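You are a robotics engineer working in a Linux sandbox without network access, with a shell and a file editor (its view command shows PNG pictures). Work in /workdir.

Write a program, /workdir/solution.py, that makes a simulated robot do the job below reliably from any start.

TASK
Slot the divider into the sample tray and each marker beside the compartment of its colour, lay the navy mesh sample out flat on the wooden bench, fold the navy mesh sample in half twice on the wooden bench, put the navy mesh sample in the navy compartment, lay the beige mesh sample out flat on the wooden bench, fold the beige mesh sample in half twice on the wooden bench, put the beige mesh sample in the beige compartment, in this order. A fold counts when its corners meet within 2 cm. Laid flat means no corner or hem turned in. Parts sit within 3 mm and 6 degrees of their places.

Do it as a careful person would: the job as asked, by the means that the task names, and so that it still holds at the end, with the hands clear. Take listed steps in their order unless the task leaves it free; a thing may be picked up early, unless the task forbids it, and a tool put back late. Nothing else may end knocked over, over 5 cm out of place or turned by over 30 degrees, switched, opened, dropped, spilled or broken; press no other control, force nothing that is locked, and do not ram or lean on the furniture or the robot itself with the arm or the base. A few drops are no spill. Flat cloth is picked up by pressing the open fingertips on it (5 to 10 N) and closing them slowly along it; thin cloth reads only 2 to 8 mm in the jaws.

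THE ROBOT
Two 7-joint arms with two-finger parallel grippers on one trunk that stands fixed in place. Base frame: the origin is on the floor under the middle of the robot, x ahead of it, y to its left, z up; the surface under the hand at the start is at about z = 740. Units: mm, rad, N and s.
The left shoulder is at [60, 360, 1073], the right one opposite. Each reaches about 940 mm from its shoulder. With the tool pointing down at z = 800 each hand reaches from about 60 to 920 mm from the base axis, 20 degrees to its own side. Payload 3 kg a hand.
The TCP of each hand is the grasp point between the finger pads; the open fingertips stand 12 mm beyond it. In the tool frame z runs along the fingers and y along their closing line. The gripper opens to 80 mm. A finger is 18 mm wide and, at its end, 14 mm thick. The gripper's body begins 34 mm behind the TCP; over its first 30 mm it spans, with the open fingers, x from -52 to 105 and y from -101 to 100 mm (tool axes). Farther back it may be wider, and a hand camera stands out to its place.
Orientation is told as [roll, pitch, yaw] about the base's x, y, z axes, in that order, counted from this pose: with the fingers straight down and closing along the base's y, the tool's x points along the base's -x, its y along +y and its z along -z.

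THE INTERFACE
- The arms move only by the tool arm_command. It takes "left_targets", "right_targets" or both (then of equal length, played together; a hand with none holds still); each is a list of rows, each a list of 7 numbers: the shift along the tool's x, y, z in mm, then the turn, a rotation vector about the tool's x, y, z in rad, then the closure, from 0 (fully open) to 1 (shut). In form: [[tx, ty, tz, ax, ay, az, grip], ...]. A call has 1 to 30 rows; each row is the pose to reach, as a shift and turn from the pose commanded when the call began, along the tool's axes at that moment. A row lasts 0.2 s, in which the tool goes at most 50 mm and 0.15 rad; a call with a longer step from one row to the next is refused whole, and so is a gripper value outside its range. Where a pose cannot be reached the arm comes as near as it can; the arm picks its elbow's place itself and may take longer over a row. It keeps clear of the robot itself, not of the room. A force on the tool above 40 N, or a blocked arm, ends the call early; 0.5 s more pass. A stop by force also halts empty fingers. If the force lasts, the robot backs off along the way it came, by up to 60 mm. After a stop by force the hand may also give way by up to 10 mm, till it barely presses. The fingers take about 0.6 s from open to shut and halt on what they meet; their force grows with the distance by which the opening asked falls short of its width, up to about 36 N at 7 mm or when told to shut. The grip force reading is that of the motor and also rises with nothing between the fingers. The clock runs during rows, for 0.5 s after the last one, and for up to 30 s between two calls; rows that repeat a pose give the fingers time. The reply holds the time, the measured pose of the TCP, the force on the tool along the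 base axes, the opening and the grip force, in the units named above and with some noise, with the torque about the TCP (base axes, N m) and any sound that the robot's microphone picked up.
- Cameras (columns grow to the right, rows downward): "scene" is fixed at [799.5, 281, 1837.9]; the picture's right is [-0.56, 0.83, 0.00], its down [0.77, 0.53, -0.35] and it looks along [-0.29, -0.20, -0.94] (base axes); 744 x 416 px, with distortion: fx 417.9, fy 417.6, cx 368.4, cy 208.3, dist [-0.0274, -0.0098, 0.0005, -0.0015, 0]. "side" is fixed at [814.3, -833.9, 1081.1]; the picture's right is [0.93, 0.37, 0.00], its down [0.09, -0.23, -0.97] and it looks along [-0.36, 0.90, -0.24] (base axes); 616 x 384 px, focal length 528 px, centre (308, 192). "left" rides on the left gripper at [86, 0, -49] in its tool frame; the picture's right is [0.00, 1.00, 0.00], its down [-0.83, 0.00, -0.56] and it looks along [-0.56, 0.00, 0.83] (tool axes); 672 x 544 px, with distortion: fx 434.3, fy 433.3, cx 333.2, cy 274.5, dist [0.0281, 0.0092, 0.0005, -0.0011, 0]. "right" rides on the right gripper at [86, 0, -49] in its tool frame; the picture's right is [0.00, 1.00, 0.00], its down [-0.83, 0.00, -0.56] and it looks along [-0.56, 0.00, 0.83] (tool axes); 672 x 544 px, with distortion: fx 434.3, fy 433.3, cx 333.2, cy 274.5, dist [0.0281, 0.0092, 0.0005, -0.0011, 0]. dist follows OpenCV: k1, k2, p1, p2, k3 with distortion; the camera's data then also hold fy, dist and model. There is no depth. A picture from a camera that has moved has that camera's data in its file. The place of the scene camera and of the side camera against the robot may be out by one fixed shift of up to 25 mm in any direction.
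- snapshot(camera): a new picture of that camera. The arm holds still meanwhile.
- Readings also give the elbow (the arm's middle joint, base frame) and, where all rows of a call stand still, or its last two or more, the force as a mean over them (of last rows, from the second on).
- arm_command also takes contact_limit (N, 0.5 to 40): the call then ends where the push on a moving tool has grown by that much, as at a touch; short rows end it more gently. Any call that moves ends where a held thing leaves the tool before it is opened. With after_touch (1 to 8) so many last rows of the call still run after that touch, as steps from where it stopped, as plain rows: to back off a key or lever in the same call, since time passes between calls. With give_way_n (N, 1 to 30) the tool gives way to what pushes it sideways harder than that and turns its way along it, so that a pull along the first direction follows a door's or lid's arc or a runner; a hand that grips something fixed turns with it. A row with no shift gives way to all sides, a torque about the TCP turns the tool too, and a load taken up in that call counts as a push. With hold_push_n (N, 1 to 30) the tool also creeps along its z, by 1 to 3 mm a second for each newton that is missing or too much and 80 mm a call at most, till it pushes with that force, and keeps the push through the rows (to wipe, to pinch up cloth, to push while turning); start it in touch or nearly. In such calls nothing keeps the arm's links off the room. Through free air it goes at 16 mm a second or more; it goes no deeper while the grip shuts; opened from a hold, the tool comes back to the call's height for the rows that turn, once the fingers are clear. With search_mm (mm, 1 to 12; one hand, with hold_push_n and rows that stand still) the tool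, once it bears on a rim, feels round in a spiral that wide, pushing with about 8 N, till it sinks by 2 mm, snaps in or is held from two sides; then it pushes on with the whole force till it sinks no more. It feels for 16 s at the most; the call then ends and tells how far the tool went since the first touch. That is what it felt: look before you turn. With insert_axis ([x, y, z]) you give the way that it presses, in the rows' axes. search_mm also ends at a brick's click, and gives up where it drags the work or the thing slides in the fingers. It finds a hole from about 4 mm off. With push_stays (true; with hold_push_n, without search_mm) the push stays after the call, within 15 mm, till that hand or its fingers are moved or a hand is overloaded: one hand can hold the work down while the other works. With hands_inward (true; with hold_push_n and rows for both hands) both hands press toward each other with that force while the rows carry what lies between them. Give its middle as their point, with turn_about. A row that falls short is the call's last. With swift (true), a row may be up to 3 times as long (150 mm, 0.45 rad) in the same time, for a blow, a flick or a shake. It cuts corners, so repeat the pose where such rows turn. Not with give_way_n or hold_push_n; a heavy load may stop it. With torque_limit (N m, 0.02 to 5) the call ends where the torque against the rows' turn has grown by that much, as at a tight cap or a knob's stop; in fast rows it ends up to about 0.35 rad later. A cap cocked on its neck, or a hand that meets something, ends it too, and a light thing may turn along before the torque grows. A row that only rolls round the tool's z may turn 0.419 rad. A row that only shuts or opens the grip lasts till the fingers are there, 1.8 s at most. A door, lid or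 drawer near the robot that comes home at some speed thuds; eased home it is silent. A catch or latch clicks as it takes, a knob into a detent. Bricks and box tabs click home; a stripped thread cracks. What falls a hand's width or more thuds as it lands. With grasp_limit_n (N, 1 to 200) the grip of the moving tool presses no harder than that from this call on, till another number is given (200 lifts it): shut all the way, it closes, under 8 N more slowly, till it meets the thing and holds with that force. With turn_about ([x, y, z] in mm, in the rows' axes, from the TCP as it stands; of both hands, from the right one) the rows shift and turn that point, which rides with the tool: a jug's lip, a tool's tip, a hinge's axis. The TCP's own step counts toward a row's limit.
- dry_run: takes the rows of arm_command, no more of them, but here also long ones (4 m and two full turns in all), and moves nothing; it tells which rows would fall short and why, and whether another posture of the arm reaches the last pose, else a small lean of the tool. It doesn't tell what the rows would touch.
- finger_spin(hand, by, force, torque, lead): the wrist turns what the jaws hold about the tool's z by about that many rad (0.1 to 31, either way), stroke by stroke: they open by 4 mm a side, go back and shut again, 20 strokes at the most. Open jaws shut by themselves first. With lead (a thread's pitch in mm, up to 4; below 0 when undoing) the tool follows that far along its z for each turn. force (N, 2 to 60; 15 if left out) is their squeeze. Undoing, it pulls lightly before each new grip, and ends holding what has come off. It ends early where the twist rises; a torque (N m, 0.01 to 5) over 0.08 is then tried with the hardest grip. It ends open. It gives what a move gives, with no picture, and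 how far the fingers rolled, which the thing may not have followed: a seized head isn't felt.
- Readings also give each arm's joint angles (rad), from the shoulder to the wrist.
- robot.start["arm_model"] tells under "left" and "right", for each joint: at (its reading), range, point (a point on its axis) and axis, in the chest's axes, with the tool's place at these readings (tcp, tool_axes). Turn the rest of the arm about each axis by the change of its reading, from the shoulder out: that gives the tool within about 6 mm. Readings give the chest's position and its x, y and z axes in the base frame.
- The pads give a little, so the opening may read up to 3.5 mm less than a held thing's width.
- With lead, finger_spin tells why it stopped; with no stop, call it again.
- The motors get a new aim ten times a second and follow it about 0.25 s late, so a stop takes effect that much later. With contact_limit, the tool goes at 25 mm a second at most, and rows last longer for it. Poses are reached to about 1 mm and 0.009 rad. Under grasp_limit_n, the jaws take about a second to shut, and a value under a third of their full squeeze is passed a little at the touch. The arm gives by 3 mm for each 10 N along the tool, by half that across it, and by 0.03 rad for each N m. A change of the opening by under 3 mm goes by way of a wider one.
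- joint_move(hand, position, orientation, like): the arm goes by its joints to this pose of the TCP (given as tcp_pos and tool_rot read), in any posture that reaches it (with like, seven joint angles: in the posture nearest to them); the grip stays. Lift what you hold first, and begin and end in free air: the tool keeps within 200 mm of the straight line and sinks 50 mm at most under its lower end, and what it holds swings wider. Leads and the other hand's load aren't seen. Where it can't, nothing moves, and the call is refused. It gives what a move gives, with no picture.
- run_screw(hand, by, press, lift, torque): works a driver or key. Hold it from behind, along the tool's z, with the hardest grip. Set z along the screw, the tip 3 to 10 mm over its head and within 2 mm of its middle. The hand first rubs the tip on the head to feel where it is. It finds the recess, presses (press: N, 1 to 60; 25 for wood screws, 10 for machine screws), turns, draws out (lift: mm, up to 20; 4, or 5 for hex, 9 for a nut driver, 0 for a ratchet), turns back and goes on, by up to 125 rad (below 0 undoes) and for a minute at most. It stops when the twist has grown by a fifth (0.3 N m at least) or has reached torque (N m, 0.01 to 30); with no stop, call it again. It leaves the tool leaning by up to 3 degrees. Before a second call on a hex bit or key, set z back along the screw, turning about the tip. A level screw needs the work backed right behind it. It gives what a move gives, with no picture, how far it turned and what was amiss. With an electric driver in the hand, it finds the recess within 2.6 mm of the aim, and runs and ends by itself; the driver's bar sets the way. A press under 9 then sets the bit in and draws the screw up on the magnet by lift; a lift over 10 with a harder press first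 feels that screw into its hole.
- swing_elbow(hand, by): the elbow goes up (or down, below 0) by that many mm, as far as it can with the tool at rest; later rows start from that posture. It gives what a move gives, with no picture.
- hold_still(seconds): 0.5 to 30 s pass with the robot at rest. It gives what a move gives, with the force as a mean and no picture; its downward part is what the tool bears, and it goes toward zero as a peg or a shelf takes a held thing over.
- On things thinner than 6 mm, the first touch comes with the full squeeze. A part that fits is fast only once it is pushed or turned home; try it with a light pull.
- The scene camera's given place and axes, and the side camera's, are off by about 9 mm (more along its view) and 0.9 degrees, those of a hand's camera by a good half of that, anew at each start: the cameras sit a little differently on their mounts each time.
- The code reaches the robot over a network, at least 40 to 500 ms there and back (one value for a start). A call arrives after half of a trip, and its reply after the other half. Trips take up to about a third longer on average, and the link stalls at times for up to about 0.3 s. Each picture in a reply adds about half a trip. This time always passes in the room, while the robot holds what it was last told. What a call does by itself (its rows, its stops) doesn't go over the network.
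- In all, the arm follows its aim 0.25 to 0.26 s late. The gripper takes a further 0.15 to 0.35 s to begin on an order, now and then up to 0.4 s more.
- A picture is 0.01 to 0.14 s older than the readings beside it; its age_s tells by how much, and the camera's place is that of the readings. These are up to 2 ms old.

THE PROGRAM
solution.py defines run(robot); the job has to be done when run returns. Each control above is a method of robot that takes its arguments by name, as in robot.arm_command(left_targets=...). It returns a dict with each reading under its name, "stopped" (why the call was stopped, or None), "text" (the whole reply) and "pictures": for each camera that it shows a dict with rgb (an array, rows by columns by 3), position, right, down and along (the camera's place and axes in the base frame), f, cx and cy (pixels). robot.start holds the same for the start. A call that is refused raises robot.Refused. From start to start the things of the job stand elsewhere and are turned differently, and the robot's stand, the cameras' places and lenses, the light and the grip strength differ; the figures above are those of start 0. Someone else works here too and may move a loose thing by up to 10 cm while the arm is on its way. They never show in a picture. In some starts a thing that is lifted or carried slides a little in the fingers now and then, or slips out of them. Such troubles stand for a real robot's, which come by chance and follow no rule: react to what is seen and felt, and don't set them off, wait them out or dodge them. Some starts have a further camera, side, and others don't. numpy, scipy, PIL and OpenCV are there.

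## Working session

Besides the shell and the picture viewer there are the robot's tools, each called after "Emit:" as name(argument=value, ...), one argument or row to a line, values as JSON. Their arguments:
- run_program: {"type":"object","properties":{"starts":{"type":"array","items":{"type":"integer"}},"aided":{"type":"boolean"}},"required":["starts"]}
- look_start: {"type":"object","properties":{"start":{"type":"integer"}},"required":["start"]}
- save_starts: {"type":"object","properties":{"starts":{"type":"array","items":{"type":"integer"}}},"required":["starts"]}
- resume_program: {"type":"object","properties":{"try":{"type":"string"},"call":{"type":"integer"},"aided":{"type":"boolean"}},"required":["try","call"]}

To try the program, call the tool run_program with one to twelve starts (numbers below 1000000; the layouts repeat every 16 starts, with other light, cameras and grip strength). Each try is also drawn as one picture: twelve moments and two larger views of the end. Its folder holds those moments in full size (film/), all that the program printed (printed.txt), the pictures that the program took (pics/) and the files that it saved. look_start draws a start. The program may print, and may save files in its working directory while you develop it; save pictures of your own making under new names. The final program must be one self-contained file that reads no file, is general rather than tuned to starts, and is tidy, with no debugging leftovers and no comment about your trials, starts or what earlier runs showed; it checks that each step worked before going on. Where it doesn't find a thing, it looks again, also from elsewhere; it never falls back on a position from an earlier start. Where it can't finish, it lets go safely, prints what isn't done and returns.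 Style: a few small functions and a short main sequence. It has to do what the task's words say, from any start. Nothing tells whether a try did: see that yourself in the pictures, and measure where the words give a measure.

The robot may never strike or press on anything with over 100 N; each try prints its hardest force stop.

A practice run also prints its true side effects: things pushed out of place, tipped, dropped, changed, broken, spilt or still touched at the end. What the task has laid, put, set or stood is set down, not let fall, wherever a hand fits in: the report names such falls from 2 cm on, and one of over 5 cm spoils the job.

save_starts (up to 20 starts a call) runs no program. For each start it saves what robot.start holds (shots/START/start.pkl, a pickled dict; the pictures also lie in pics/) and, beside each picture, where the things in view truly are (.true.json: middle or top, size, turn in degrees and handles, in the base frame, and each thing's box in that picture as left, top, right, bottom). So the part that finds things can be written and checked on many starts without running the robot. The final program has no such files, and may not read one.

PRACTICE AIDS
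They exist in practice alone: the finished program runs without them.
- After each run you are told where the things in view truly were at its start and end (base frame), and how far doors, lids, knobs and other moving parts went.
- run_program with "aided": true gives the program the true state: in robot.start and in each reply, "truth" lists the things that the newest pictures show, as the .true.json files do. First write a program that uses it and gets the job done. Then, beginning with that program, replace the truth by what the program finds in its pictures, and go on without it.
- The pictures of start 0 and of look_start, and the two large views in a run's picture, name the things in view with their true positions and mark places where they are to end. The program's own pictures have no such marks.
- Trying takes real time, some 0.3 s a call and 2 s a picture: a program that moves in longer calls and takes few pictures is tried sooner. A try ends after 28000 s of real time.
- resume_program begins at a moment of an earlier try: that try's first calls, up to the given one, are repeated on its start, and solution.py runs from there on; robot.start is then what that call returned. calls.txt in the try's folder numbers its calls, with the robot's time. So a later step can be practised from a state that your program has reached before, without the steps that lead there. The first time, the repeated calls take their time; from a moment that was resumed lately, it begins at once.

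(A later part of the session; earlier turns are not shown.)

```bash
cd /workdir && cat lib/00_head.py lib/10_arms.py lib/20_view.py lib/30_rigid.py lib/dev.py
```

```text
"""Fits out the sample tray, then lays out, folds and stows the two mesh samples.

Units are mm, rad and N, all in the robot's base frame.
"""
from functools import cached_property

import cv2
import numpy as np
from scipy import ndimage
from scipy.optimize import least_squares
from scipy.spatial.transform import Rotation

HANDS = ("left", "right")
SIDE = {"left": 1, "right": -1}
OTHER = {"left": "right", "right": "left"}
UP = np.array([0.0, 0.0, 1.0])
BENCH = 740.0
TIP = 12.0                              # the fingertips stand this far beyond the TCP
LENS = np.array([86.0, 0.0, -49.0])     # a hand's camera in its tool frame
LENS_PITCH = 0.594                      # the camera looks this far ahead of the fingers


class Trouble(Exception):
    """A step cannot be done."""


# ---------------------------------------------------------------- geometry

def vec(*values):
    return np.array(values, float)


def at(point, z):
    return vec(point[0], point[1], z)


def heading(angle):
    return vec(np.cos(angle), np.sin(angle), 0)


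def bearing(direction):
    return np.arctan2(direction[1], direction[0])


def span(a, b=(0, 0)):
    """Distance in the plane of the bench."""
    return np.hypot(a[0] - b[0], a[1] - b[1])


def wrap(angle, period=2 * np.pi, middle=0.0):
    return (angle - middle + period / 2) % period - period / 2 + middle


def spin(rotation_vector):
    return cv2.Rodrigues(np.array(rotation_vector, float))[0]


def turn_of(matrix):
    return Rotation.from_matrix(matrix).as_rotvec()


def tool(yaw=0.0, pitch=0.0, roll=0.0):
    """Axes of a hand; with no pitch and roll its fingers point straight down."""
    return Rotation.from_euler("xyz", [roll, pitch, yaw]).as_matrix() * [-1, 1, -1]


# ---------------------------------------------------------------- arms

class Arms:
    """Moves the hands to poses in the base frame and keeps the newest readings."""

    def __init__(self, robot):
        self.robot = robot
        self.now = robot.start
        self.chest = np.array(robot.start["chest position"])
        self.model = robot.start["arm_model"]
        self.gap = {hand: min(80.0, robot.start[hand + "_grip_width"]) for hand in HANDS}
        self.lens = {hand: np.zeros(6) for hand in HANDS}

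    def pos(self, hand):
        return np.array(self.now[hand + "_tcp_pos"])

    def axes(self, hand):
        roll, pitch, yaw = self.now[hand + "_tool_rot"]
        return tool(yaw, pitch, roll)

    def width(self, hand):
        return self.now[hand + "_grip_width"]

    def force(self, hand):
        return np.array(self.now.get(hand + "_mean force", self.now[hand + "_contact_force"]))

    def forward(self, hand, joints):
        model = self.model[hand]
        pos, axes = np.array(model["tcp"]), np.array(model["tool_axes"]).T
        for i in range(6, -1, -1):
            turn = spin(np.multiply(model["axis"][i], joints[i] - model["at"][i]))
            pos, axes = turn @ (pos - model["point"][i]) + model["point"][i], turn @ axes
        return pos + self.chest, axes

    def posture(self, hand, pos, axes):
        """Elbow-up joint angles for a pose, well inside their ranges, or None."""
        low, high = np.array(self.model[hand]["range"]).T + [[0.12], [-0.12]]
        high[3], low[3] = high[3] - 0.05, 0.6
        swing = -bearing(pos - self.chest - self.model[hand]["point"][0])
        roll = wrap(bearing(axes[:, 1]) - np.pi / 2 + swing, middle=(low[6] + high[6]) / 2)
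        easy = np.clip([swing, 0.3, 0, 1.9, 0, 1.0, roll], low + 0.01, high - 0.01)

        def misfit(joints):
            p, a = self.forward(hand, joints)
            return np.r_[p - pos, 200 * cv2.Rodrigues(a @ axes.T)[0].ravel(), (joints - easy) * [1, .1, 1.5, .1, 1, .1, .1]]

        fit = least_squares(misfit, easy, bounds=(low, high), max_nfev=30, ftol=1e-4)
        return fit.x if np.linalg.norm(fit.fun[:6]) < 2 else None

    def reaches(self, hand, pos, axes):
        return self.posture(hand, pos, axes) is not None

    def glide(self, ways, step=35, rows=1, **options):
        """Takes each hand through its list of (position, axes, gap); what is None or left out stays."""
        poses = {hand: [(self.pos(hand), self.axes(hand), self.gap[hand])] for hand in ways}
        for leg in zip(*ways.values()):
            starts = [poses[hand][-1] for hand in ways]
            ends = [[old if new is None else new for old, new in zip(start, (*goal, None, None))]
                    for start, goal in zip(starts, leg)]
            turns = [turn_of(a[1].T @ b[1]) for a, b in zip(starts, ends)]
            count = int(np.ceil(max(rows, *[np.linalg.norm(turn) / 0.14 for turn in turns],
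                                    *[np.linalg.norm(b[0] - a[0]) / step for a, b in zip(starts, ends)])))
            for hand, a, b, turn in zip(ways, starts, ends, turns):
                poses[hand] += [(a[0] + (b[0] - a[0]) * u, a[1] @ spin(turn * u), a[2] + (b[2] - a[2]) * u)
                                for u in np.arange(1, count + 1) / count]
        for first in range(0, len(poses[hand]) - 1, 30):
            targets = {}
            for hand, path in poses.items():
                origin, frame, _ = path[first]
                targets[hand + "_targets"] = [
                    [*(frame.T @ (p - origin)).tolist(), *turn_of(frame.T @ a).tolist(), float(np.clip(1 - gap / 80, 0, 1))]
                    for p, a, gap in path[first + 1:first + 31]]
                self.gap[hand] = path[first:first + 31][-1][2]
            self.now = self.robot.arm_command(**targets, **options)
            if self.now["stopped"]:
                return False
        return True

    def move(self, hand, pos=None, axes=None, gap=None, **options):
        return self.glide({hand: [(pos, axes, gap)]}, **options)

    def shift(self, hand, by, **options):
        return self.move(hand, self.pos(hand) + by, **options)

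    def settle(self, hand, pos, axes, within=0.4):
        """Moves to a pose and takes out what is left of the error."""
        for _ in range(5):
            if not self.move(hand, pos, axes, step=25, rows=2):
                return False
            if max(np.linalg.norm(pos - self.pos(hand)), 200 * np.linalg.norm(turn_of(axes @ self.axes(hand).T))) < within:
                break
        return np.linalg.norm(pos - self.pos(hand)) < 5

    def travel(self, hand, pos, axes):
        """Goes through free air to a pose, and arrives with the elbow up."""
        joints = self.posture(hand, pos, axes)
        if joints is None:
            return False
        if self.pos(hand)[2] < BENCH + 170:
            self.move(hand, at(self.pos(hand), BENCH + 180))
        above = at(pos, max(pos[2], BENCH + 180))
        angles = Rotation.from_matrix(axes * [-1, 1, -1]).as_euler("xyz")
        try:
            self.now = self.robot.joint_move(hand=hand, position=above.tolist(), orientation=angles.tolist(),
                                             like=joints.tolist())
        except self.robot.Refused as why:
            log('refused', why)
            return False
        if above[2] > pos[2]:
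            self.move(hand, pos, axes)
        return np.linalg.norm(pos - self.pos(hand)) < 15

    def park(self, hand):
        spot = vec(330, 690 * SIDE[hand], BENCH + 380)
        if np.linalg.norm(self.pos(hand) - spot) > 30:
            self.travel(hand, spot, tool(0.6 * SIDE[hand]))

    def photo(self, hand):
        return View(self.robot.snapshot(camera=hand)["pictures"][hand], self.lens[hand])

    def look(self, hand, spot, distance, tilt=0.2, yaw=0.0):
        """A picture of a spot; the view slants more and more till the arm can take it."""
        for slant in np.arange(tilt, 1.0, 0.1):
            axes = tool(yaw, LENS_PITCH - slant - 0.13)
            camera = spot + distance * (UP * np.cos(slant) - heading(yaw) * np.sin(slant))
            if self.travel(hand, camera - axes @ LENS, axes):
                self.now = self.robot.hold_still(seconds=0.5)
                return self.photo(hand)
        return None


# ---------------------------------------------------------------- pictures

def blur(image, sigma):
    return cv2.GaussianBlur(image, (0, 0), sigma)


def sample(image, pixels):
    """The image's values at any array of pixel positions."""
    flat = pixels.reshape(-1, 2).astype(np.float32)
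    padded = np.resize(flat, (len(flat) // 1024 + 1, 1024, 2))
    values = cv2.remap(image, padded, None, cv2.INTER_LINEAR, borderMode=cv2.BORDER_REPLICATE)
    return values.reshape(-1, *image.shape[2:])[:len(flat)].reshape(pixels.shape[:-1] + image.shape[2:])


class View:
    """A hand's picture with its camera; lens is the camera's turn and shift on its mount."""

    def __init__(self, picture, lens):
        self.rgb = np.asarray(picture["rgb"], np.float32)
        self.lens = lens
        self.place = np.array(picture["position"], float)
        self.frame = np.array([picture["right"], picture["down"], picture["along"]], float).T
        self.inner = np.array([[picture["f"], 0, picture["cx"]],
                               [0, picture.get("fy", picture["f"]), picture["cy"]], [0, 0, 1]])
        self.dist = np.array(picture.get("dist", [0] * 5), float)

    def camera(self):
        return self.place + self.frame @ self.lens[3:], self.frame @ spin(self.lens[:3])

    def pixels(self, points):
        place, frame = self.camera()
        x, y, z = np.moveaxis((points - place) @ frame, -1, 0)
        x, y = (np.clip(v / np.maximum(z, 1), -1.5, 1.5) for v in (x, y))
        k1, k2, p1, p2, k3 = self.dist
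        r = x * x + y * y
        bulge = 1 + r * (k1 + r * (k2 + r * k3))
        u = x * bulge + 2 * p1 * x * y + p2 * (r + 2 * x * x)
        v = y * bulge + 2 * p2 * x * y + p1 * (r + 2 * y * y)
        return np.stack([u, v], -1) * np.diag(self.inner)[:2] + self.inner[:2, 2]

    def on_plane(self, pixels, z):
        place, frame = self.camera()
        flat = cv2.undistortPoints(np.reshape(pixels, (-1, 1, 2)).astype(float), self.inner, self.dist)[:, 0]
        rays = np.c_[flat, np.ones(len(flat))] @ frame.T
        return place + rays * ((z - place[2]) / np.minimum(rays[:, 2:], -1e-3))

    def shows(self, pixels):
        """Which pixels lie in the picture and above the fingers."""
        u, v = pixels[..., 0], pixels[..., 1]
        return (u > 3) & (u < self.rgb.shape[1] - 4) & (v > 3) & (v < self.inner[1, 2] + 0.29 * self.inner[1, 1])

    @cached_property
    def tone(self):
        """Log colours, so that shade and a colour cast only add."""
        return np.log(blur(self.rgb, 0.7) + 12)

    @cached_property
    def grain(self):
        """The direction of edges at a fine and a coarse scale, as vectors of the doubled angle."""
        gx, gy = (cv2.Sobel(self.tone, -1, *order, scale=1 / 8) for order in ((1, 0), (0, 1)))
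        xx, xy, yy = (gx * gx).sum(2), (gx * gy).sum(2), (gy * gy).sum(2)
        field = np.dstack([xx - yy, 2 * xy]) / (xx + yy + 0.022 ** 2 + 4 * np.median(xx + yy))[..., None]
        return blur(field, 0.8), blur(field, 3)

    @cached_property
    def blue(self):
        """How much bluer than the bench each pixel is."""
        blueness = self.tone[..., 2] - self.tone[..., 0]
        return blueness - np.percentile(blueness[:400], 30)


# ---------------------------------------------------------------- finding rigid things

class Shape:
    """Points along a thing's edges: each with its edge's direction and the normals of its two faces."""

    def __init__(self, edges, spacing):
        rows = []
        for a, b, first, second in edges:
            length = np.linalg.norm(b - a)
            count = max(2, round(length / spacing))
            rows += [(a + (b - a) * (i + 0.5) / count, (b - a) / length, first, second) for i in range(count)]
        self.points, self.along, self.first, self.second = np.moveaxis(np.array(rows), 1, 0)

    def project(self, view, centre, axes):
        """Pixels, edge normals and visibility of the points, for one pose or for many."""
        turn = np.swapaxes(axes, -1, -2)
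        points = self.points @ turn + centre[..., None, :]
        pixels = view.pixels(points)
        ahead = view.pixels(points + self.along @ turn) - pixels
        normals = ahead[..., ::-1] * [1, -1] / (np.linalg.norm(ahead, axis=-1, keepdims=True) + 1e-9)
        sight = (view.place - points) @ axes
        facing = np.maximum((sight * self.first).sum(-1), (sight * self.second).sum(-1))
        return pixels, normals, (facing > 0.05 * np.linalg.norm(sight, axis=-1)) & view.shows(pixels)

    def score(self, views, centre, axes, scale=0):
        """How well the edges lie on edges of the pictures, from about 0 to 1."""
        total = count = 0
        for view in views:
            pixels, normals, seen = self.project(view, centre, axes)
            grain, (nx, ny) = sample(view.grain[scale], pixels), np.moveaxis(normals, -1, 0)
            total = total + (seen * (grain[..., 0] * (nx * nx - ny * ny) + grain[..., 1] * 2 * nx * ny)).sum(-1)
            count = count + seen.sum(-1)
        return total / np.maximum(count, 0.4 * len(self.points))

    def hunt(self, views, centres, axes, spread, rounds=7):
        """The best pose near the given ones, by random steps that shrink; spread is three shifts and three turns."""
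        random = np.random.default_rng(0)
        for k in range(rounds):
            scores = self.score(views, centres, axes, int(k < rounds / 2))
            best = np.argsort(-scores)[:24]
            if k == rounds - 1:
                return centres[best[0]], axes[best[0]]
            parents = np.tile(best, 20)
            steps = random.normal(size=(len(parents), 6)) * spread * 0.62 ** k
            steps[:len(best)] = 0
            centres, axes = centres[parents] + steps[:, :3], Rotation.from_rotvec(steps[:, 3:]).as_matrix() @ axes[parents]

    def match(self, view, centre, axes, reach, signed):
        """The picture's edge nearest to each visible point: indices, pixels, normals and weights."""
        pixels, normals, seen = self.project(view, centre, axes)
        pixels, normals, steps = pixels[seen], normals[seen], np.arange(-reach - 1, reach + 1.1, 0.5)
        line = pixels[:, None] + steps[:, None] * normals[:, None]
        profile = sum(sample(view.rgb, line + k * normals[:, None, ::-1] * [1, -1]) for k in (-2, -1, 0, 1, 2)) / 5
        slope = ndimage.gaussian_filter1d(profile, 1.4, axis=1, order=1)
        slope = np.maximum(slope[..., :2].sum(-1), 0) if signed else np.linalg.norm(slope, axis=-1)
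        rank = slope * np.exp(-(steps / reach) ** 2)
        rank[:, 1:-1] *= (slope[:, 1:-1] >= slope[:, 2:]) & (slope[:, 1:-1] >= slope[:, :-2])
        best = rank[:, 1:-1].argmax(1) + 1
        before, peak, after = (slope[np.arange(len(best)), best + k] for k in (-1, 0, 1))
        offset = steps[best] + 0.25 * np.clip((after - before) / (2 * peak - before - after + 1e-6), -2, 2)
        weight = peak / (peak + 0.04 * view.rgb.mean()) * (rank[:, 1:-1].max(1, initial=0) > 0)
        return np.flatnonzero(seen), pixels + offset[:, None] * normals, normals, weight

    def fit(self, views, centre, axes, free, lenses=(), signed=False, seeds=None):
        """Refines the free ones of a pose's three shifts and three turns, and the given lenses with it."""
        def apply(x):
            change = np.zeros(6)
            change[list(free)] = x[:len(free)]
            for i, lens in enumerate(lenses):
                lens[:] = x[len(free) + 1 + 6 * i:][:6] * [.01, .01, .01, 1, 1, 1]
            return centre + change[:3], spin(change[3:] * 0.01) @ axes

        def misfit(x):
            c, a = apply(x)
            gaps = [weight * (((view.pixels(self.points[i] @ a.T + c) - found) * normals).sum(1) + x[len(free)] * signed)
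                    for view, (i, found, normals, weight) in zip(views, matches)]
            return np.r_[np.concatenate(gaps), 0.02 * x[:len(free)], 0.3 * x[len(free):]]

        x = np.r_[np.zeros(len(free) + 1), np.ravel([lens / [.01, .01, .01, 1, 1, 1] for lens in lenses])]
        for reach in (4, 3, 2, 2):
            matches = [self.match(view, *pose, reach, signed) for view, pose in zip(views, seeds or [apply(x)] * len(views))]
            x = least_squares(misfit, x, loss="cauchy", f_scale=5 if seeds else reach / 8, max_nfev=15).x
            seeds = None
        self.res = misfit(x); self.x = x; self.matches = matches
        return apply(x)


def frame_edges(x, y, z, length, width, bright_inside):
    """A level rectangle's edges, run so that their normals in a picture point to the bright side."""
    ring = [vec(x + i * length / 2, y + j * width / 2, z) for i, j in ((-1, -1), (1, -1), (1, 1), (-1, 1))]
    ring = ring if bright_inside else ring[::-1]
    return [(ring[i - 1], ring[i], UP, UP) for i in range(4)]


def box_edges(size):
    half, unit = np.diag(size) / 2, np.eye(3)
    return [(a * half[i - 1] + b * half[i - 2] - half[i], a * half[i - 1] + b * half[i - 2] + half[i],
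             a * unit[i - 1], b * unit[i - 2]) for i in range(3) for a in (-1, 1) for b in (-1, 1)]


import os, time, pickle
def log(*a):
    with open('log.txt','a') as f: print(*[np.round(x,2).tolist() if isinstance(x,np.ndarray) else round(float(x),3) if isinstance(x,(float,np.floating)) else x for x in a], file=f)
def startno(): return int(os.getcwd().split('start')[-1].split('_')[0])
def runno(): return int(os.path.basename(os.getcwd()).split('_')[0])
TRUTH = {}
class Spy:
    def __init__(s, robot):
        s.r = robot; s.start = robot.start; s.Refused = robot.Refused; s.n = 0; s.note(robot.start); s.t0 = time.time()
    def note(s, rep):
        for t in (rep.get('truth') or []):
            if isinstance(t, dict): TRUTH[t['name']] = t
    def __getattr__(s, name):
        def call(**kw):
            t = time.time(); rep = getattr(s.r, name)(**kw); s.note(rep); s.n += 1
            if name == 'snapshot':
                log('  #%d snap %s' % (s.n, kw['camera']))
                if rep.get('truth'): pickle.dump(dict(TRUTH), open('truth_%03d.pkl' % s.n, 'wb'))
            elif 'time' in rep:
                hs = [h for h in HANDS if h+'_targets' in kw or kw.get('hand') == h]
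                log('  #%d %s %.0fs t=%.0f' % (s.n, name[:5], time.time()-t, rep['time']), (rep['stopped'] or '')[:60], *['%s %s f%s w%s' % (h[0], rep[h+'_tcp_pos'], rep[h+'_contact_force'], rep[h+'_grip_width']) for h in hs], *([rep['text'][-260:].replace('\n',' ')] if kw.get('search_mm') else []))
            return rep
        return call
```

```bash
cd /workdir && cat sv.py t_tray.py exp/s1.py last.sh mont.py && cat exp/lay.py && cat src/motion0.py && ls shots runs
```

```text
import pickle, glob, sys, numpy as np, cv2
src = ''.join(open(f).read() for f in sorted(glob.glob('/workdir/lib/[0-8]*.py')))
exec(src); log = lambda *a: None
def load(path):
    d = pickle.load(open(path,'rb')); out = {}; lens = {'left': np.zeros(6), 'right': np.zeros(6)}
    for k, v in d.items():
        if k == 'truth' or v is None: out[k] = v; continue
        w = View.__new__(View); w.__dict__.update(v); w.rgb = w.rgb.astype(np.float32)
        w.lens = lens['left' if k[:2] in ('lt','lp','na','be') or k=='ovL' else 'right']; out[k] = w
    out['lens'] = lens
    return out
SV = {int(p.split('start')[1].split('/')[0]): p for p in glob.glob('/workdir/runs/024_*/survey.pkl')}
def sheet(ims, cols, w=None, out='/workdir/v/a.png', labels=None):
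    ims = [np.clip(i,0,255).astype(np.uint8) for i in ims]
    ims = [cv2.cvtColor(i, cv2.COLOR_GRAY2RGB) if i.ndim==2 else i for i in ims]
    if w: ims = [cv2.resize(i,(w,int(i.shape[0]*w/i.shape[1])),interpolation=cv2.INTER_AREA if w<i.shape[1] else cv2.INTER_CUBIC) for i in ims]
    H = max(i.shape[0] for i in ims); W = max(i.shape[1] for i in ims); rows = -(-len(ims)//cols)
    S = np.zeros((rows*H, cols*W, 3), np.uint8)
    for k,i in enumerate(ims):
        y,x = k//cols*H, k%cols*W; S[y:y+i.shape[0], x:x+i.shape[1]] = i
        if labels: cv2.putText(S,str(labels[k]),(x+3,y+14),0,0.5,(255,0,0),1)
    cv2.imwrite(out, S[...,::-1])
exec(open('/workdir/sv.py').read())
import time
G = dict(label=[-100,31,6,40,120,False], blabel=[100,31,6,40,120,True], s1=[-100,-120,30,15,51.5,False], s2=[100,-120,30,15,51.5,False], outer=[0,0,30,410,310,True], inner=[0,31,30,394,232,False])
def build(G):
    E=[];ids=[]
    for k,g in G.items():
        for j,e in enumerate(frame_edges(*g)):
            m=(e[0]+e[1])/2; ax=int(abs(e[0][0]-e[1][0])>1); n=len(Shape([e],6).points); E.append(e); ids+=[(k,'xy'[ax],round(m[ax],1))]*n
    return Shape(E,6), ids
S,ids=build(G); acc={}
for s in sorted(SV):
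    d=load(SV[s]); c=at(d['truth']['sample tray']['centre'],740); t=time.time()
    V=[d[k] for k in ('ovR','t1','t2','t3')]
    seeds=[S.fit([v],*S.hunt([v],c[None],np.eye(3)[None],[8,8,4,0.01,0.01,0.02]),range(6),signed=True) for v in V]
    c2,a2=S.fit(V,c,np.eye(3),[0,1,2,5],[d['lens']['right']],True,seeds)
    print(s,(c2-c).round(2),np.degrees(turn_of(a2)[2]).round(3),S.x[4:].round(2),np.median(abs(S.res)).round(2),round(time.time()-t,1))
    for v,(i,f,n,w) in zip(V,S.matches):
        for ii,ff,ww in zip(i,f,w):
            if ww>0.4:
                p=(v.on_plane(ff,c2[2]+S.points[ii][2])[0]-c2)@a2; acc.setdefault(ids[ii],[]).append(p['xy'.index(ids[ii][1])])
for k,v in acc.items(): print(k,len(v),np.median(v).round(2),np.std(v).round(2))
def run(robot):
    robot = Spy(robot); a = Arms(robot); out = {}
    def keep(name, v):
        out[name] = v and v.__dict__ | {'rgb': v.rgb.astype(np.uint8)}
        log(name, v is not None)
    keep('ovR', a.look('right', vec(600,-330,740), 620, 0.42))
    keep('ovL', a.look('left', vec(600,330,740), 620, 0.42))
    a.park('left'); robot.snapshot(camera='scene')
    T = TRUTH; tray = vec(*T['sample tray']['centre']); rest = vec(*T['divider rest']['centre'])
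    keep('t1', a.look('right', tray, 480, 0.2, 0))
    keep('t2', a.look('right', tray, 380, 0.3, 1.57))
    keep('t3', a.look('right', tray, 420, 0.4, -0.9))
    keep('p1', a.look('right', rest-[30,0,0], 430, 0.45, 0.3))
    keep('p2', a.look('right', rest-[30,0,0], 380, 0.5, 1.2))
    for n in ('navy marker','beige marker'):
        c = vec(*T[n]['centre']); yaw = wrap(np.radians(T[n]['yaw']), np.pi, 0.8)
        keep(n[0]+'1', a.look('right', c, 200, 0.45, yaw))
        keep(n[0]+'2', a.look('right', c, 200, 0.6, wrap(yaw+1.57, np.pi, 0.6)))
    a.park('right'); robot.snapshot(camera='scene')
    keep('lt1', a.look('left', tray+[0,60,0], 560, 0.6, -1.2))
    keep('lp', a.look('left', rest-[30,0,0], 420, 0.5, -0.7))
    for n in ('navy','beige'):
        c = at(T[n+' mesh sample']['centre'], 740)
        keep(n+'A', a.look('left', c, 480, 0.15, 0))
        a.shift('left', vec(0,-40,0)); a.now = robot.hold_still(seconds=0.5); keep(n+'B', a.photo('left'))
        keep(n+'C', a.look('left', c, 450, 0.3, -1.2))
    out['truth'] = dict(T); pickle.dump(out, open('survey.pkl','wb'))
    log(time.time()-robot.t0)
#!/bin/bash
# last.sh npics cols width
r=$(ls -d /workdir/runs/* | tail -1); date; echo $r; grep -v "^stopped in" $r/log.txt | cut -c1-170 | tail -${4:-14}; python3 /workdir/mont.py /workdir/v/a.png $2 $3 $(ls $r/pics/*.png | tail -$1)
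import sys,cv2,numpy as np,glob
# mont.py out cols width files...
out,cols,w=sys.argv[1],int(sys.argv[2]),int(sys.argv[3]); fs=sys.argv[4:]
ims=[]
for f in fs:
    im=cv2.imread(f); im=cv2.resize(im,(w,int(w*im.shape[0]/im.shape[1])),interpolation=cv2.INTER_AREA)
    cv2.putText(im,f.split('/')[-1][:-4][-22:],(4,14),0,0.5,(0,0,255),1); ims.append(im)
rows=[]
for i in range(0,len(ims),cols):
    r=ims[i:i+cols]; h=max(x.shape[0] for x in r); c=np.zeros((h,w*cols,3),np.uint8)
    for j,x in enumerate(r): c[:x.shape[0],j*w:(j+1)*w]=x
    rows.append(c)
cv2.imwrite(out,np.vstack(rows))
def stretch(b, x, y, z, D0, D1, Rr, Rl):
    b.go(right=(A(x,y-D0/2,z),Rr), left=(A(x,y+D0/2,z),Rl), step=35, turn=0.14)
    b.go(right=(A(x,y-D1/2,z),), left=(A(x,y+D1/2,z),), step=5, contact_limit=2.5)
    D = b.cmd['left'][0][1]-b.cmd['right'][0][1]
    log('D', D)
    return D
def release(b, *hs, up=120):
    b.go(**{h:(None,None,0.3) for h in hs}, rows=3)
    b.go(**{h:(b.cmd[h][0]+A(0,0,up),) for h in hs}, step=30)
def drag(b, way, y, D):
    b.go(right=[(A(x,y-D/2,z),) for x,z in way], left=[(A(x,y+D/2,z),) for x,z in way], step=32)
def lay_navy(b, variant=0):
    T = b.truth
    a = A(*T['navy mesh sample']['corners'][1]); c = A(*T['navy mesh sample']['corners'][3])
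    edge = T['wooden bench']['top'][0]-405; wall = T['sample tray']['centre'][1]+155
    da = A(-0.087,0.996,0)
    pa = a+da*47; pc = c+A(0,-38,0)
    Rc = rpy(0,0,0) if variant == 0 else rpy(0,0,-np.pi/2)
    b.go(right=(A(pa[0],pa[1]-30,900), rpy(0,0,yaw_of(-da))), left=(A(pc[0],pc[1]+30,900),Rc), turn=0.145)
    pinch(b, {'right': (pa, rpy(0,0,yaw_of(-da)), 50), 'left': (pc, Rc, 70)}, push=6, rows=15, z=745)
    ym = wall+215
    b.go(**{h:(b.cmd[h][0]+A(0,0,150),) for h in ('left','right')})
    D = stretch(b, edge+120, ym, 1130, 250, 450, rpy(0,0,np.radians(110)), Rc)
    b.snap('side')
    drag(b, [(edge-10,1130),(edge-10,1060),(edge+80,980),(edge+220,850),(edge+345,768)], ym, D-10)
    release(b,'left','right')
    look_cloth(b, edge+210, ym); show(b,'navy')
def lay_beige(b, variant=0):
    T = b.truth
    edge = T['wooden bench']['top'][0]-405; wall = T['sample tray']['centre'][1]+155
    a = A(*T['navy mesh sample']['corners'][1]); da = A(-0.087,0.996,0); pa = a+da*47
    b.go(right=(A(pa[0],pa[1]-30,900), rpy(0,0,yaw_of(-da))), turn=0.145)
    pinch(b, {'right': (pa, rpy(0,0,yaw_of(-da)), 50)}, push=6, rows=15)
    b.go(right=[(A(480,0,1050),),(A(500,wall-420,1000),),(A(500,wall-600,800),)], step=48); release(b,'right')
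    def corner(i):
        t = T['beige mesh sample']; c = A(*t['corners'][i]); d = A(*t['centre'])-c; d[2]=0; d/=np.linalg.norm(d)
        return c, d
    c, d = corner(1)
    pinch(b, {'left': (c+d*47, rpy(0,0,yaw_of(d)), 50)}, push=6, rows=15)
    p = b.cmd['left'][0]
    b.go(left=[(p+A(0,0,15),),(p+A(-150,10,15),),(A(edge+130,wall+150,770),)], step=30)
    release(b,'left')
    look_cloth(b, edge+210, wall+300); show(b,'beige')
def rect(b, name):
    c = np.array(b.truth[name+' mesh sample']['corners'])
    m = c.mean(0); o = {}
    for p in c: o[('f' if p[0]>m[0] else 'n')+('l' if p[1]>m[1] else 'r')] = p
    return o
def unit(v):
    v = np.array(v, float); v[2] = 0
    return v/np.linalg.norm(v)
def pinch2(b, spec, push=6, rows=14, z=742, shut=1.0):
    b.go(**{h: (A(p[0], p[1], z+70), R, 1-w/80) for h, (p, R, w) in spec.items()}, step=45, turn=0.145)
    b.go(**{h: (A(p[0], p[1], z+15),) for h, (p, R, w) in spec.items()}, step=20)
    b.go(**{h: (None,) for h in spec}, rows=3, hold_push_n=push)
    return b.go(**{h: (None, None, shut) for h in spec}, rows=rows, hold_push_n=push)
def lean(R, axis, ang):
    return Rot.from_rotvec(np.array(axis)*ang).as_matrix()@R
def close_on(b, spec, shift=None, push=6, rows=14, z=742, shut=0.985):
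    b.go(**{h: (A(p[0], p[1], z+60), R, 1-w/80) for h, (p, R, w) in spec.items()}, step=45, turn=0.145)
    b.go(**{h: (A(p[0], p[1], z+16),) for h, (p, R, w) in spec.items()}, step=20)
    b.go(**{h: (None,) for h in spec}, rows=3, hold_push_n=push)
    return b.go(**{h: (b.cmd[h][0]+(shift[h] if shift else 0), None, shut) for h in spec}, rows=rows, hold_push_n=push)
def fold1(b, th=50, off=22, hem=14, w=50, side=38, ztop=115, zend=770, pics=True):
    c = rect(b,'navy')
    b.go(left=(A(500,300,950),rpy(0,0,-np.pi/2)), right=(A(500,-250,950),rpy(0,0,np.pi/2)), turn=0.145, step=48)
    e = unit(c['fl']-c['fr']); n = A(e[1],-e[0],0); yaw = np.arctan2(n[1],n[0])
    R = rpy(0,0,yaw+np.pi)
    b.go(left=(A(520,220,900),rpy(0,0,-2.9)), right=(A(520,-180,900),rpy(0,0,2.9)), turn=0.145, step=48)
    close_on(b, {'right': (c['fr']+e*side-n*hem, R, w), 'left': (c['fl']-e*side-n*hem, R, w)}, shift={'right': e*(w/2-4), 'left': -e*(w/2-4)})
    W = np.dot(c['fl']-c['nl'], n)
    path = {}
    for h in ('left','right'):
        p = b.cmd[h][0]; L = W-hem-off; path[h] = []
        for u in np.linspace(0,1,9)[1:]:
            a = np.pi*u
            q = p - n*L*(1-np.cos(a))/2 + A(0,0,ztop*np.sin(a)+(zend-p[2])*u)
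            path[h].append((q, lean(R, e, -np.radians(th)*min(1,u*1.3))))
    b.go(**path, step=30)
    if pics: b.snap('side'); b.snap('left')
    b.go(left=(None,None,0.3), right=(None,None,0.3), rows=4)
    if pics: b.snap('left')
    b.go(**{h:[(b.cmd[h][0]-n*40+A(0,0,15),),(b.cmd[h][0]-n*50+A(0,0,120),R)] for h in path}, step=20)
    b.go(left=(A(400,300,1000),rpy(0,0,-np.pi/2)), right=(A(400,-350,1000),rpy(0,0,np.pi/2)), turn=0.145, step=48)
    m = sum(c.values())/4
    look_cloth(b, m[0], m[1]); b.snap('side'); show(b,'navy')
def arc(p, d, L, ztop, zend, R=None):
    return [(p + d*L*(1-np.cos(np.pi*u))/2 + A(0,0,ztop*np.sin(np.pi*u)+(zend-p[2])*u), R) for u in np.linspace(0,1,9)[1:]]
def fold1v(b, off=55, hem=14, w=50, side=38, ztop=105, zend=772, pics=True, name='navy'):
    c = rect(b,name)
    e = unit(c['fl']-c['fr']); n = A(e[1],-e[0],0); yaw = np.arctan2(n[1],n[0])
    R = rpy(0,0,yaw)
    b.go(left=(c['fl']+A(0,0,180),R), right=(c['fr']+A(0,0,180),R), turn=0.145, step=48)
    close_on(b, {'right': (c['fr']+e*side-n*hem, R, w), 'left': (c['fl']-e*side-n*hem, R, w)}, shift={'right': e*(w/2-6), 'left': -e*(w/2-6)})
    W = np.dot(c['fl']-c['nl'], n)
    b.go(**{h: arc(b.cmd[h][0], -n, W-hem-off, ztop, zend) for h in ('left','right')}, step=30)
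    if pics: b.snap('side'); b.snap('left')
    b.go(left=(None,None,0.3), right=(None,None,0.3))
    b.go(**{h:[(b.cmd[h][0]-n*20+A(0,0,40),),(b.cmd[h][0]-n*20+A(0,0,120),R)] for h in ('left','right')}, step=20)
    if pics: b.snap('left')
    m = sum(c.values())/4
    look_cloth(b, m[0], m[1]); show(b,name)
def fold2v(b, off=55, hem=16, w=64, ztop=140, zend=782, push=6, name='navy', bias=0):
    c = rect(b,name)
    e = unit(c['fl']-c['fr']); n = A(e[1],-e[0],0); yaw = np.arctan2(n[1],n[0])
    R = rpy(0,0,yaw+np.pi/2)
    park(b,'left')
    m = (c['fr']+c['nr'])/2+e*hem+n*bias
    b.go(right=(m+A(0,0,180),R), turn=0.145, step=48)
    close_on(b, {'right': (m, R, w)}, push=push, z=746); b.snap('right')
    L = np.linalg.norm(c['fl']-c['fr'])
    P = arc(b.cmd['right'][0], e, L-hem-off, ztop, zend)
    b.go(right=P[:3], step=30); b.snap('side')
    b.go(right=P[3:], step=30); b.snap('side')
    b.go(right=(None,None,0.1))
    p = b.cmd['right'][0]
    b.go(right=[(p+e*20+A(0,0,40),),(p+e*20+A(0,0,120),)], step=20)
    m = sum(c.values())/4
    park(b,'right'); topview(b,'left',m[0]+20,m[1]+90,280,pitch=0.4); b.snap('side'); show(b,name)
def runno():
    import os
    return int(os.path.basename(os.getcwd()).split('_')[0])
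def fold2l(b, h='left', yawo=-np.pi/2, th=50, off=50, hem=16, w=64, ztop=120, zend=830, push=6, name='navy', bias=0):
    c = rect(b,name)
    e = unit(c['fl']-c['fr']); n = A(e[1],-e[0],0); yaw = np.arctan2(n[1],n[0])
    R = rpy(0,0,yaw+yawo); o = 'left' if h=='right' else 'right'
    park(b,o)
    m = (c['fr']+c['nr'])/2+e*hem+n*bias
    b.go(**{h:(m+A(0,0,180),R)}, turn=0.145, step=48)
    close_on(b, {h: (m, R, w)}, push=push, z=746)
    L = np.linalg.norm(c['fl']-c['fr'])
    P = arc(b.cmd[h][0], e, L-hem-off, ztop, zend)
    P = [(p, lean(R, n, -np.radians(th)*min(1,(i+1)/6))) for i,(p,_) in enumerate(P)]
    b.go(**{h:P}, step=30); b.snap('side')
    b.go(**{h:(None,None,0.1)})
    p = b.cmd[h][0]
    b.go(**{h:[(p+e*30+A(0,0,30),),(p+e*40+A(0,0,120),R)]}, step=20)
    m = sum(c.values())/4
    if h=='right': park(b,'right')
    topview(b,'left',m[0]+20,m[1]+90,280,pitch=0.4); b.snap('side'); show(b,name)
def fold1l(b, th=45, off=85, hem=14, w=50, side=38, ztop=105, zend=802, name='navy'):
    c = rect(b,name)
    e = unit(c['fl']-c['fr']); n = A(e[1],-e[0],0); yaw = np.arctan2(n[1],n[0])
    R = rpy(0,0,yaw); H = ('left','right')
    b.go(left=(c['fl']+A(0,0,180),R), right=(c['fr']+A(0,0,180),R), turn=0.145, step=48)
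    close_on(b, {'right': (c['fr']+e*side-n*hem, R, w), 'left': (c['fl']-e*side-n*hem, R, w)}, shift={'right': e*(w/2-6), 'left': -e*(w/2-6)})
    W = np.dot(c['fl']-c['nl'], n)
    b.go(**{h: [(p, lean(R, e, -np.radians(th)*min(1,(i+1)/7))) for i,(p,_) in enumerate(arc(b.cmd[h][0], -n, W-hem-off, ztop, zend))] for h in H}, step=30)
    b.snap('side')
    b.go(left=(None,None,0.3), right=(None,None,0.3))
    b.go(**{h:[(b.cmd[h][0]+A(0,0,50),),(b.cmd[h][0]+n*30+A(0,0,120),R)] for h in H}, step=25)
    m = sum(c.values())/4
    park(b,'right'); topview(b,'left',m[0]-40,m[1],330,pitch=0.5); show(b,name)
LOW = [(0.04,25),(0.13,55),(0.3,75),(0.5,68),(0.68,35),(0.8,16),(1.0,13)]
def fold1c(b, mode, off=50, spread=12, name='navy', prof=LOW):
    c = rect(b,name)
    e = unit(c['fl']-c['fr']); n = A(e[1],-e[0],0); yaw = np.arctan2(n[1],n[0])
    H = ('left','right'); S = {'left':1,'right':-1}; C = {'left':c['fl'],'right':c['fr']}
    y0, y1, w, side, hem, sh = {'diag': (135,90,44,27,27,0), 'perp': (0,0,50,38,14,19), 'par': (90,90,50,14,36,0)}[mode]
    R0 = {h: rpy(0,0,yaw-S[h]*np.radians(y0)) for h in H}; R1 = {h: rpy(0,0,yaw-S[h]*np.radians(y1)) for h in H}
    b.go(**{h:(C[h]+A(0,0,180),R0[h]) for h in H}, turn=0.145, step=48)
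    close_on(b, {h: (C[h]-S[h]*e*side-n*hem, R0[h], w) for h in H}, shift={h: -S[h]*e*sh for h in H})
    W = np.dot(c['fl']-c['nl'], n); L = W-hem-off
    b.go(**{h: [(b.cmd[h][0]-n*L*u+A(0,0,z)+S[h]*e*spread*min(1,u*3), R1[h] if u>0.2 else R0[h]) for u,z in prof] for h in H}, step=25)
    b.snap('side'); b.snap('left')
    b.go(left=(None,None,0.3), right=(None,None,0.3))
    b.go(**{h:[(b.cmd[h][0]-n*15+A(0,0,30),),(b.cmd[h][0]-n*15+A(0,0,120),)] for h in H}, step=25)
    m = sum(c.values())/4
    park(b,'right'); topview(b,'left',m[0]-40,m[1],330,pitch=0.5); show(b,name)
MID = [(0.03,30),(0.12,70),(0.28,100),(0.48,108),(0.66,80),(0.82,42),(0.92,24),(1.0,20)]
def fold1p(b, off=62, spread=2, name='navy', prof=MID, w=50, side=14, hem=36):
    c = rect(b,name)
    e = unit(c['fl']-c['fr']); n = A(e[1],-e[0],0); yaw = np.arctan2(n[1],n[0])
    H = ('left','right'); S = {'left':1,'right':-1}; C = {'left':c['fl'],'right':c['fr']}
    R = {h: rpy(0,0,yaw-S[h]*np.pi/2) for h in H}
    b.go(**{h:(C[h]+A(0,0,180),R[h]) for h in H}, turn=0.145, step=48)
    close_on(b, {h: (C[h]-S[h]*e*side-n*hem, R[h], w) for h in H}, shift={h: -n*(w/2-3) for h in H})
    path = {}
    for h in H:
        p = b.cmd[h][0]; q = c['n'+h[0]]+n*off-S[h]*e*(side-spread); q[2] = p[2]
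        path[h] = [(p+(q-p)*u+A(0,0,z),) for u,z in prof]
    b.go(**path, step=25)
    b.snap('side'); b.snap('left')
    b.go(left=(None,None,0.3), right=(None,None,0.3))
    b.go(**{h:[(b.cmd[h][0]+A(0,0,30),),(b.cmd[h][0]+A(0,0,120),)] for h in H}, step=25)
    m = sum(c.values())/4
    park(b,'right'); topview(b,'left',m[0]-40,m[1],330,pitch=0.5); show(b,name)
MID2 = [(0.03,35),(0.12,85),(0.28,125),(0.48,135),(0.66,100),(0.82,55),(0.92,36),(1.0,32)]
def fold2p(b, mode='par', off=65, w=64, push=6, name='navy', bias=0, prof=MID2, h='left', th=0):
    c = rect(b,name)
    e = unit(c['fl']-c['fr']); n = A(e[1],-e[0],0); yaw = np.arctan2(n[1],n[0])
    R = rpy(0,0,yaw+(0 if mode=='par' else -np.pi/2))
    hem = w/2+12 if mode=='par' else 14
    m = (c['fr']+c['nr'])/2+e*hem+n*bias
    b.go(**{h:(m+A(0,0,180),R)}, turn=0.145, step=48)
    close_on(b, {h: (m, R, w)}, push=push, z=746, shift={h: e*(w/2-4)*(mode=='par')}); b.snap(h)
    p = b.cmd[h][0]; q = (c['fl']+c['nl'])/2-e*off+n*bias; q[2] = p[2]
    b.go(**{h:[(p+(q-p)*u+A(0,0,z), lean(R,n,-np.radians(th)*u)) for u,z in prof]}, step=25); b.snap('side'); b.snap(h)
    b.go(**{h:(None,None,0.1)})
    p = b.cmd[h][0]
    b.go(**{h:[(p+A(0,0,40),),(p+A(0,0,120),R)]}, step=20)
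    m = sum(c.values())/4
    topview(b,'left',m[0]+10,m[1]+90,280,pitch=0.4); show(b,name)
def fold1n(b, x0, name='navy', w=50, side=38, hem=15):
    c = rect(b,name)
    e = unit(c['nl']-c['nr']); n = A(e[1],-e[0],0); yaw = np.arctan2(n[1],n[0])
    H = ('left','right'); S = {'left':1,'right':-1}; C = {'left':c['nl'],'right':c['nr']}
    R = rpy(0,0,yaw)
    b.go(**{h:(C[h]+A(40,0,180),R) for h in H}, turn=0.145, step=48)
    close_on(b, {h: (C[h]-S[h]*e*side+n*hem, R, w) for h in H}, shift={h: -S[h]*e*(w/2-6) for h in H})
    D = np.linalg.norm(b.cmd['left'][0]-b.cmd['right'][0])+6; ym = (C['left'][1]+C['right'][1])/2
    way = [(x0-20,850),(x0-40,1050),(x0-10,1045),(x0+40,1000),(x0+165,895)]
    b.go(**{h:[(A(x,ym+S[h]*D/2,z),rpy()) for x,z in way] for h in H}, step=32); b.snap('side')
    way = [(x0+150,865),(x0+100,810),(x0+60,785)]
    b.go(**{h:[(A(x,ym+S[h]*D/2,z),rpy()) for x,z in way] for h in H}, step=25); b.snap('side'); b.snap('left'); show(b,name)
    c = rect(b,name); C = {'left':c['nl'],'right':c['nr']}
    e = unit(c['nl']-c['nr']); n = A(e[1],-e[0],0); m = (C['left']+C['right'])/2+n*hem; m[2]=0
    b.go(**{h:[(m+S[h]*e*D/2+A(0,0,z),rpy(0,0,np.arctan2(n[1],n[0]))) for z in (772,763)] for h in H}, step=15); b.snap('left')
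    b.go(left=(None,None,0.3), right=(None,None,0.3))
    b.go(**{h:[(b.cmd[h][0]+A(0,0,30),),(b.cmd[h][0]+A(0,0,120),)] for h in H}, step=25)
    park(b,'right'); topview(b,'left',x0+70,ym,330,pitch=0.5); show(b,name)
def carry(b, name='navy', w=78, hem=18, push=7, mode='perp'):
    c = rect(b,name); comp = A(453,-319,746)
    e = unit(c['fl']+c['nl']-c['fr']-c['nr']); n = A(e[1],-e[0],0); yaw = np.arctan2(n[1],n[0])
    R = rpy(0,0,yaw+np.pi/2); park(b,'left')
    m = (c['fl']+c['nl'])/2-e*hem-n*8
    b.go(right=(m+A(0,0,180),R), turn=0.145, step=48)
    close_on(b, {'right': (m, R, w)}, push=push, z=754, rows=16); b.snap('right')
    R = rpy(0,0,np.pi/2); p = b.cmd['right'][0]
    b.go(right=[(p+A(0,-15,50),),(p+A(0,-70,150),),(p+A(0,-130,230),R)], step=25); b.snap('side')
    b.go(right=(comp+A(-8,-45,225),), step=30); b.snap('side')
    b.go(right=[(comp+A(-8,-40,175),),(comp+A(-8,10,110),),(comp+A(-8,55,55),),(comp+A(-8,72,30),)], step=20); b.snap('side')
    b.go(right=(None,None,0.05)); p = b.cmd['right'][0]
    b.go(right=[(p+A(0,0,40),),(p+A(0,0,120),R)], step=20)
    topview(b,'right',comp[0]+10,comp[1],280,pitch=0.4); b.snap('side'); show(b,name)
def carry2(b, name='navy', w=56, inset=12, push=5, high=True):
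    c = rect(b,name); comp = A(453,-319,746)
    e = unit(c['fl']+c['nl']-c['fr']-c['nr']); n = A(e[1],-e[0],0); yaw = np.arctan2(n[1],n[0])
    R = rpy(0,0,yaw); park(b,'left')
    m = (c['fr']+c['nr'])/2+e*inset
    b.go(right=(m+A(0,0,120),R,1-w/80), turn=0.145, step=48)
    b.go(right=(A(m[0],m[1],766),), step=20); b.go(right=(None,), rows=5, hold_push_n=push); b.snap('right')
    b.go(right=(b.cmd['right'][0]+e*(w/2-9), None, 0.95), rows=12, hold_push_n=push); b.snap('right')
    R = rpy(); p = b.cmd['right'][0]
    if high:
        b.go(right=[(p+A(0,10,50),),(p+A(0,50,130),),(p+A(0,60,220),R)], step=25); b.snap('side')
        b.go(right=(comp+A(0,150,215),), step=30); b.snap('side')
        b.go(right=[(comp+A(0,110,170),),(comp+A(0,20,100),),(comp+A(0,-45,55),),(comp+A(0,-62,26),)], step=20); b.snap('side')
    else:
        b.go(right=[(p+A(0,0,30),),(p+A(-20,-60,80),R),(comp+A(0,150,100),)], step=25); b.snap('side')
        b.go(right=[(comp+A(0,20,90),)], step=25); b.snap('side')
        b.go(right=[(comp+A(0,-45,55),),(comp+A(0,-62,26),)], step=20); b.snap('side')
    b.go(right=(None,None,0.35)); p = b.cmd['right'][0]
    b.go(right=[(p+A(0,0,40),),(p+A(0,0,120),R)], step=20)
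    topview(b,'right',comp[0]+10,comp[1],280,pitch=0.4); show(b,name)
import time
import numpy as np
import cv2
from scipy.spatial.transform import Rotation as Rot, Slerp

def log(*a):
    with open('log.txt','a') as f: print(*a, file=f)
DOWN = np.diag([-1.0, 1.0, -1.0])
def rpy(roll=0, pitch=0, yaw=0):
    return Rot.from_euler('xyz', [roll, pitch, yaw]).as_matrix() @ DOWN
def A(*v): return np.array(v, float)
class Bot:
    def __init__(s, robot):
        s.r = robot; s.last = robot.start; s.cmd = {}; s.grip = {}
        s.truth = {}
        s.note(robot.start)
        for h in ('left', 'right'):
            s.cmd[h] = s.pose(h); s.grip[h] = 1.0 if s.last[h+'_grip_width'] < 12 else max(0, 1 - s.last[h+'_grip_width']/80)
    def note(s, rep):
        if 'left_tcp_pos' in rep: s.last = rep
        for t in (rep.get('truth') or []):
            if isinstance(t, dict): s.truth[t['name']] = t
        return rep
    def pose(s, h):
        return np.array(s.last[h+'_tcp_pos']), rpy(*s.last[h+'_tool_rot'])
    def play(s, paths, **kw):
        n = max(len(p) for p in paths.values())
        for i in range(0, n, 30):
            args = {}
            for h, p in paths.items():
                p = p + [p[-1]]*(n-len(p))
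                p0, R0 = s.cmd[h]
                args[h+'_targets'] = [[*map(float, R0.T@(q-p0)), *map(float, Rot.from_matrix(R0.T@R).as_rotvec()), float(g)] for q, R, g in p[i:i+30]]
                q, R, g = p[i:i+30][-1]
                s.cmd[h] = (q, R); s.grip[h] = g
            t = time.time()
            rep = s.note(s.r.arm_command(**args, **kw))
            log('  call %.1fs t=%.1f' % (time.time()-t, rep['time']), (rep['stopped'] or '')[:30], *[(h, rep[h+'_tcp_pos'], rep[h+'_contact_force'], rep[h+'_grip_width']) for h in paths])
            for h in paths:
                (p, R), (q, Q) = s.pose(h), s.cmd[h]
                far = np.linalg.norm(p-q) > 7
                if far and not kw.get('hold_push_n') and not rep['stopped']: log('    SHORT', h, np.round(q-p), rep[h+'_joint angles'], rep[h+'_tool_rot'], rep['text'].split(']]')[-1][:200].replace('\n',' '))
                s.cmd[h] = (p if far or rep['stopped'] or kw.get('hold_push_n') else q, R if Rot.from_matrix(R.T@Q).magnitude() > 0.02 else Q)
            if rep['stopped']: break
        return rep
    def go(s, step=40, turn=0.13, rows=1, **kw):
        goals = {h: kw.pop(h) for h in ('left', 'right') if h in kw}
        legs = {h: (g if isinstance(g, list) else [g]) for h, g in goals.items()}
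        cur = {h: (*s.cmd[h], s.grip[h]) for h in legs}
        paths = {h: [] for h in legs}
        for k in range(max(len(l) for l in legs.values())):
            n = rows; nxt = {}
            for h, l in legs.items():
                g = tuple(l[min(k, len(l)-1)]) + (None, None)
                nxt[h] = tuple(c if v is None else v for v, c in zip(g[:3], cur[h]))
                n = max(n, int(np.ceil(np.linalg.norm(nxt[h][0]-cur[h][0])/step)), int(np.ceil(Rot.from_matrix(cur[h][1].T@nxt[h][1]).magnitude()/turn)))
            for h in legs:
                (p0, R0, g0), (p1, R1, g1) = cur[h], nxt[h]
                rv = Rot.from_matrix(R0.T@R1).as_rotvec()
                for i in range(1, n+1):
                    u = i/n
                    paths[h].append((p0+(np.array(p1)-p0)*u, R0@Rot.from_rotvec(rv*u).as_matrix(), g0+(g1-g0)*u))
                cur[h] = (np.array(p1, float), R1, g1)
        return s.play(paths, **kw)
    def snap(s, cam):
        t = time.time()
        rep = s.note(s.r.snapshot(camera=cam))
        pass
        return rep['pictures'][cam]
def startno():
    import os
    return int(os.getcwd().split('start')[-1].split('_')[0])
def pinch(b, spec, push=7, rows=6, z=742):
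    # spec: hand -> (xy, R, opening)
    b.go(**{h: (A(p[0], p[1], z+60), R, 1-w/80) for h, (p, R, w) in spec.items()})
    b.go(**{h: (A(p[0], p[1], z+15),) for h, (p, R, w) in spec.items()}, step=25)
    b.go(**{h: (None,) for h in spec}, rows=3, hold_push_n=push)
    return b.go(**{h: (None, None, 1.0) for h in spec}, rows=rows, hold_push_n=push)
def show(b, name):
    t = b.truth[name+' mesh sample']; c = np.array(t['corners'])
    log(name, c.tolist(), 'top', t['top_z'], 'sides', [round(np.linalg.norm(c[i]-c[(i+1)%4])) for i in range(4)])
def topview(b, h, x, y, height=420, yaw=0, pitch=0.594):
    R = rpy(0, pitch, yaw); along = R@A(-0.5617,0,0.8273)
    cam = A(x, y, 740) - along*height/-along[2]
    b.go(**{h: (cam - R@A(86,0,-49), R)})
    return b.snap(h)

def yaw_of(d):
    return np.arctan2(-d[1], -d[0])
def look_cloth(b, cx, cy, h='left'):
    o = 'right' if h == 'left' else 'left'
    park(b, o)
    p = topview(b, h, cx, cy, 430, pitch=0.5)
    return p
def park(b, *hs):
    b.go(**{h: (A(430, 560 if h == 'left' else -560, 1080), rpy()) for h in hs}, step=48, turn=0.145)
runs:
002_start1
003_start1
004_start1
004_start2
004_start4
005_start1
005_start10
005_start11
005_start12
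005_start2
005_start3
005_start4
005_start5
005_start6
005_start7
005_start8
005_start9
006_start10
006_start12
006_start15
006_start4
006_start5
006_start9
007_start12
007_start15
007_start9
008_start12
008_start15
008_start5
008_start9
009_start5
010_start5
011_start5
012_start5
013_start5
014_start5
015_start5
016_start5
017_start5
018_start5
019_start5
020_start5
021_start5
022_start5
023_start5
024_start0
024_start1
024_start12
024_start15
024_start18
024_start20
024_start23
024_start27
024_start29
024_start3
024_start6
024_start9

shots:
0
1
10
11
12
13
14
15
2
3
4
5
6
7
8
9
```

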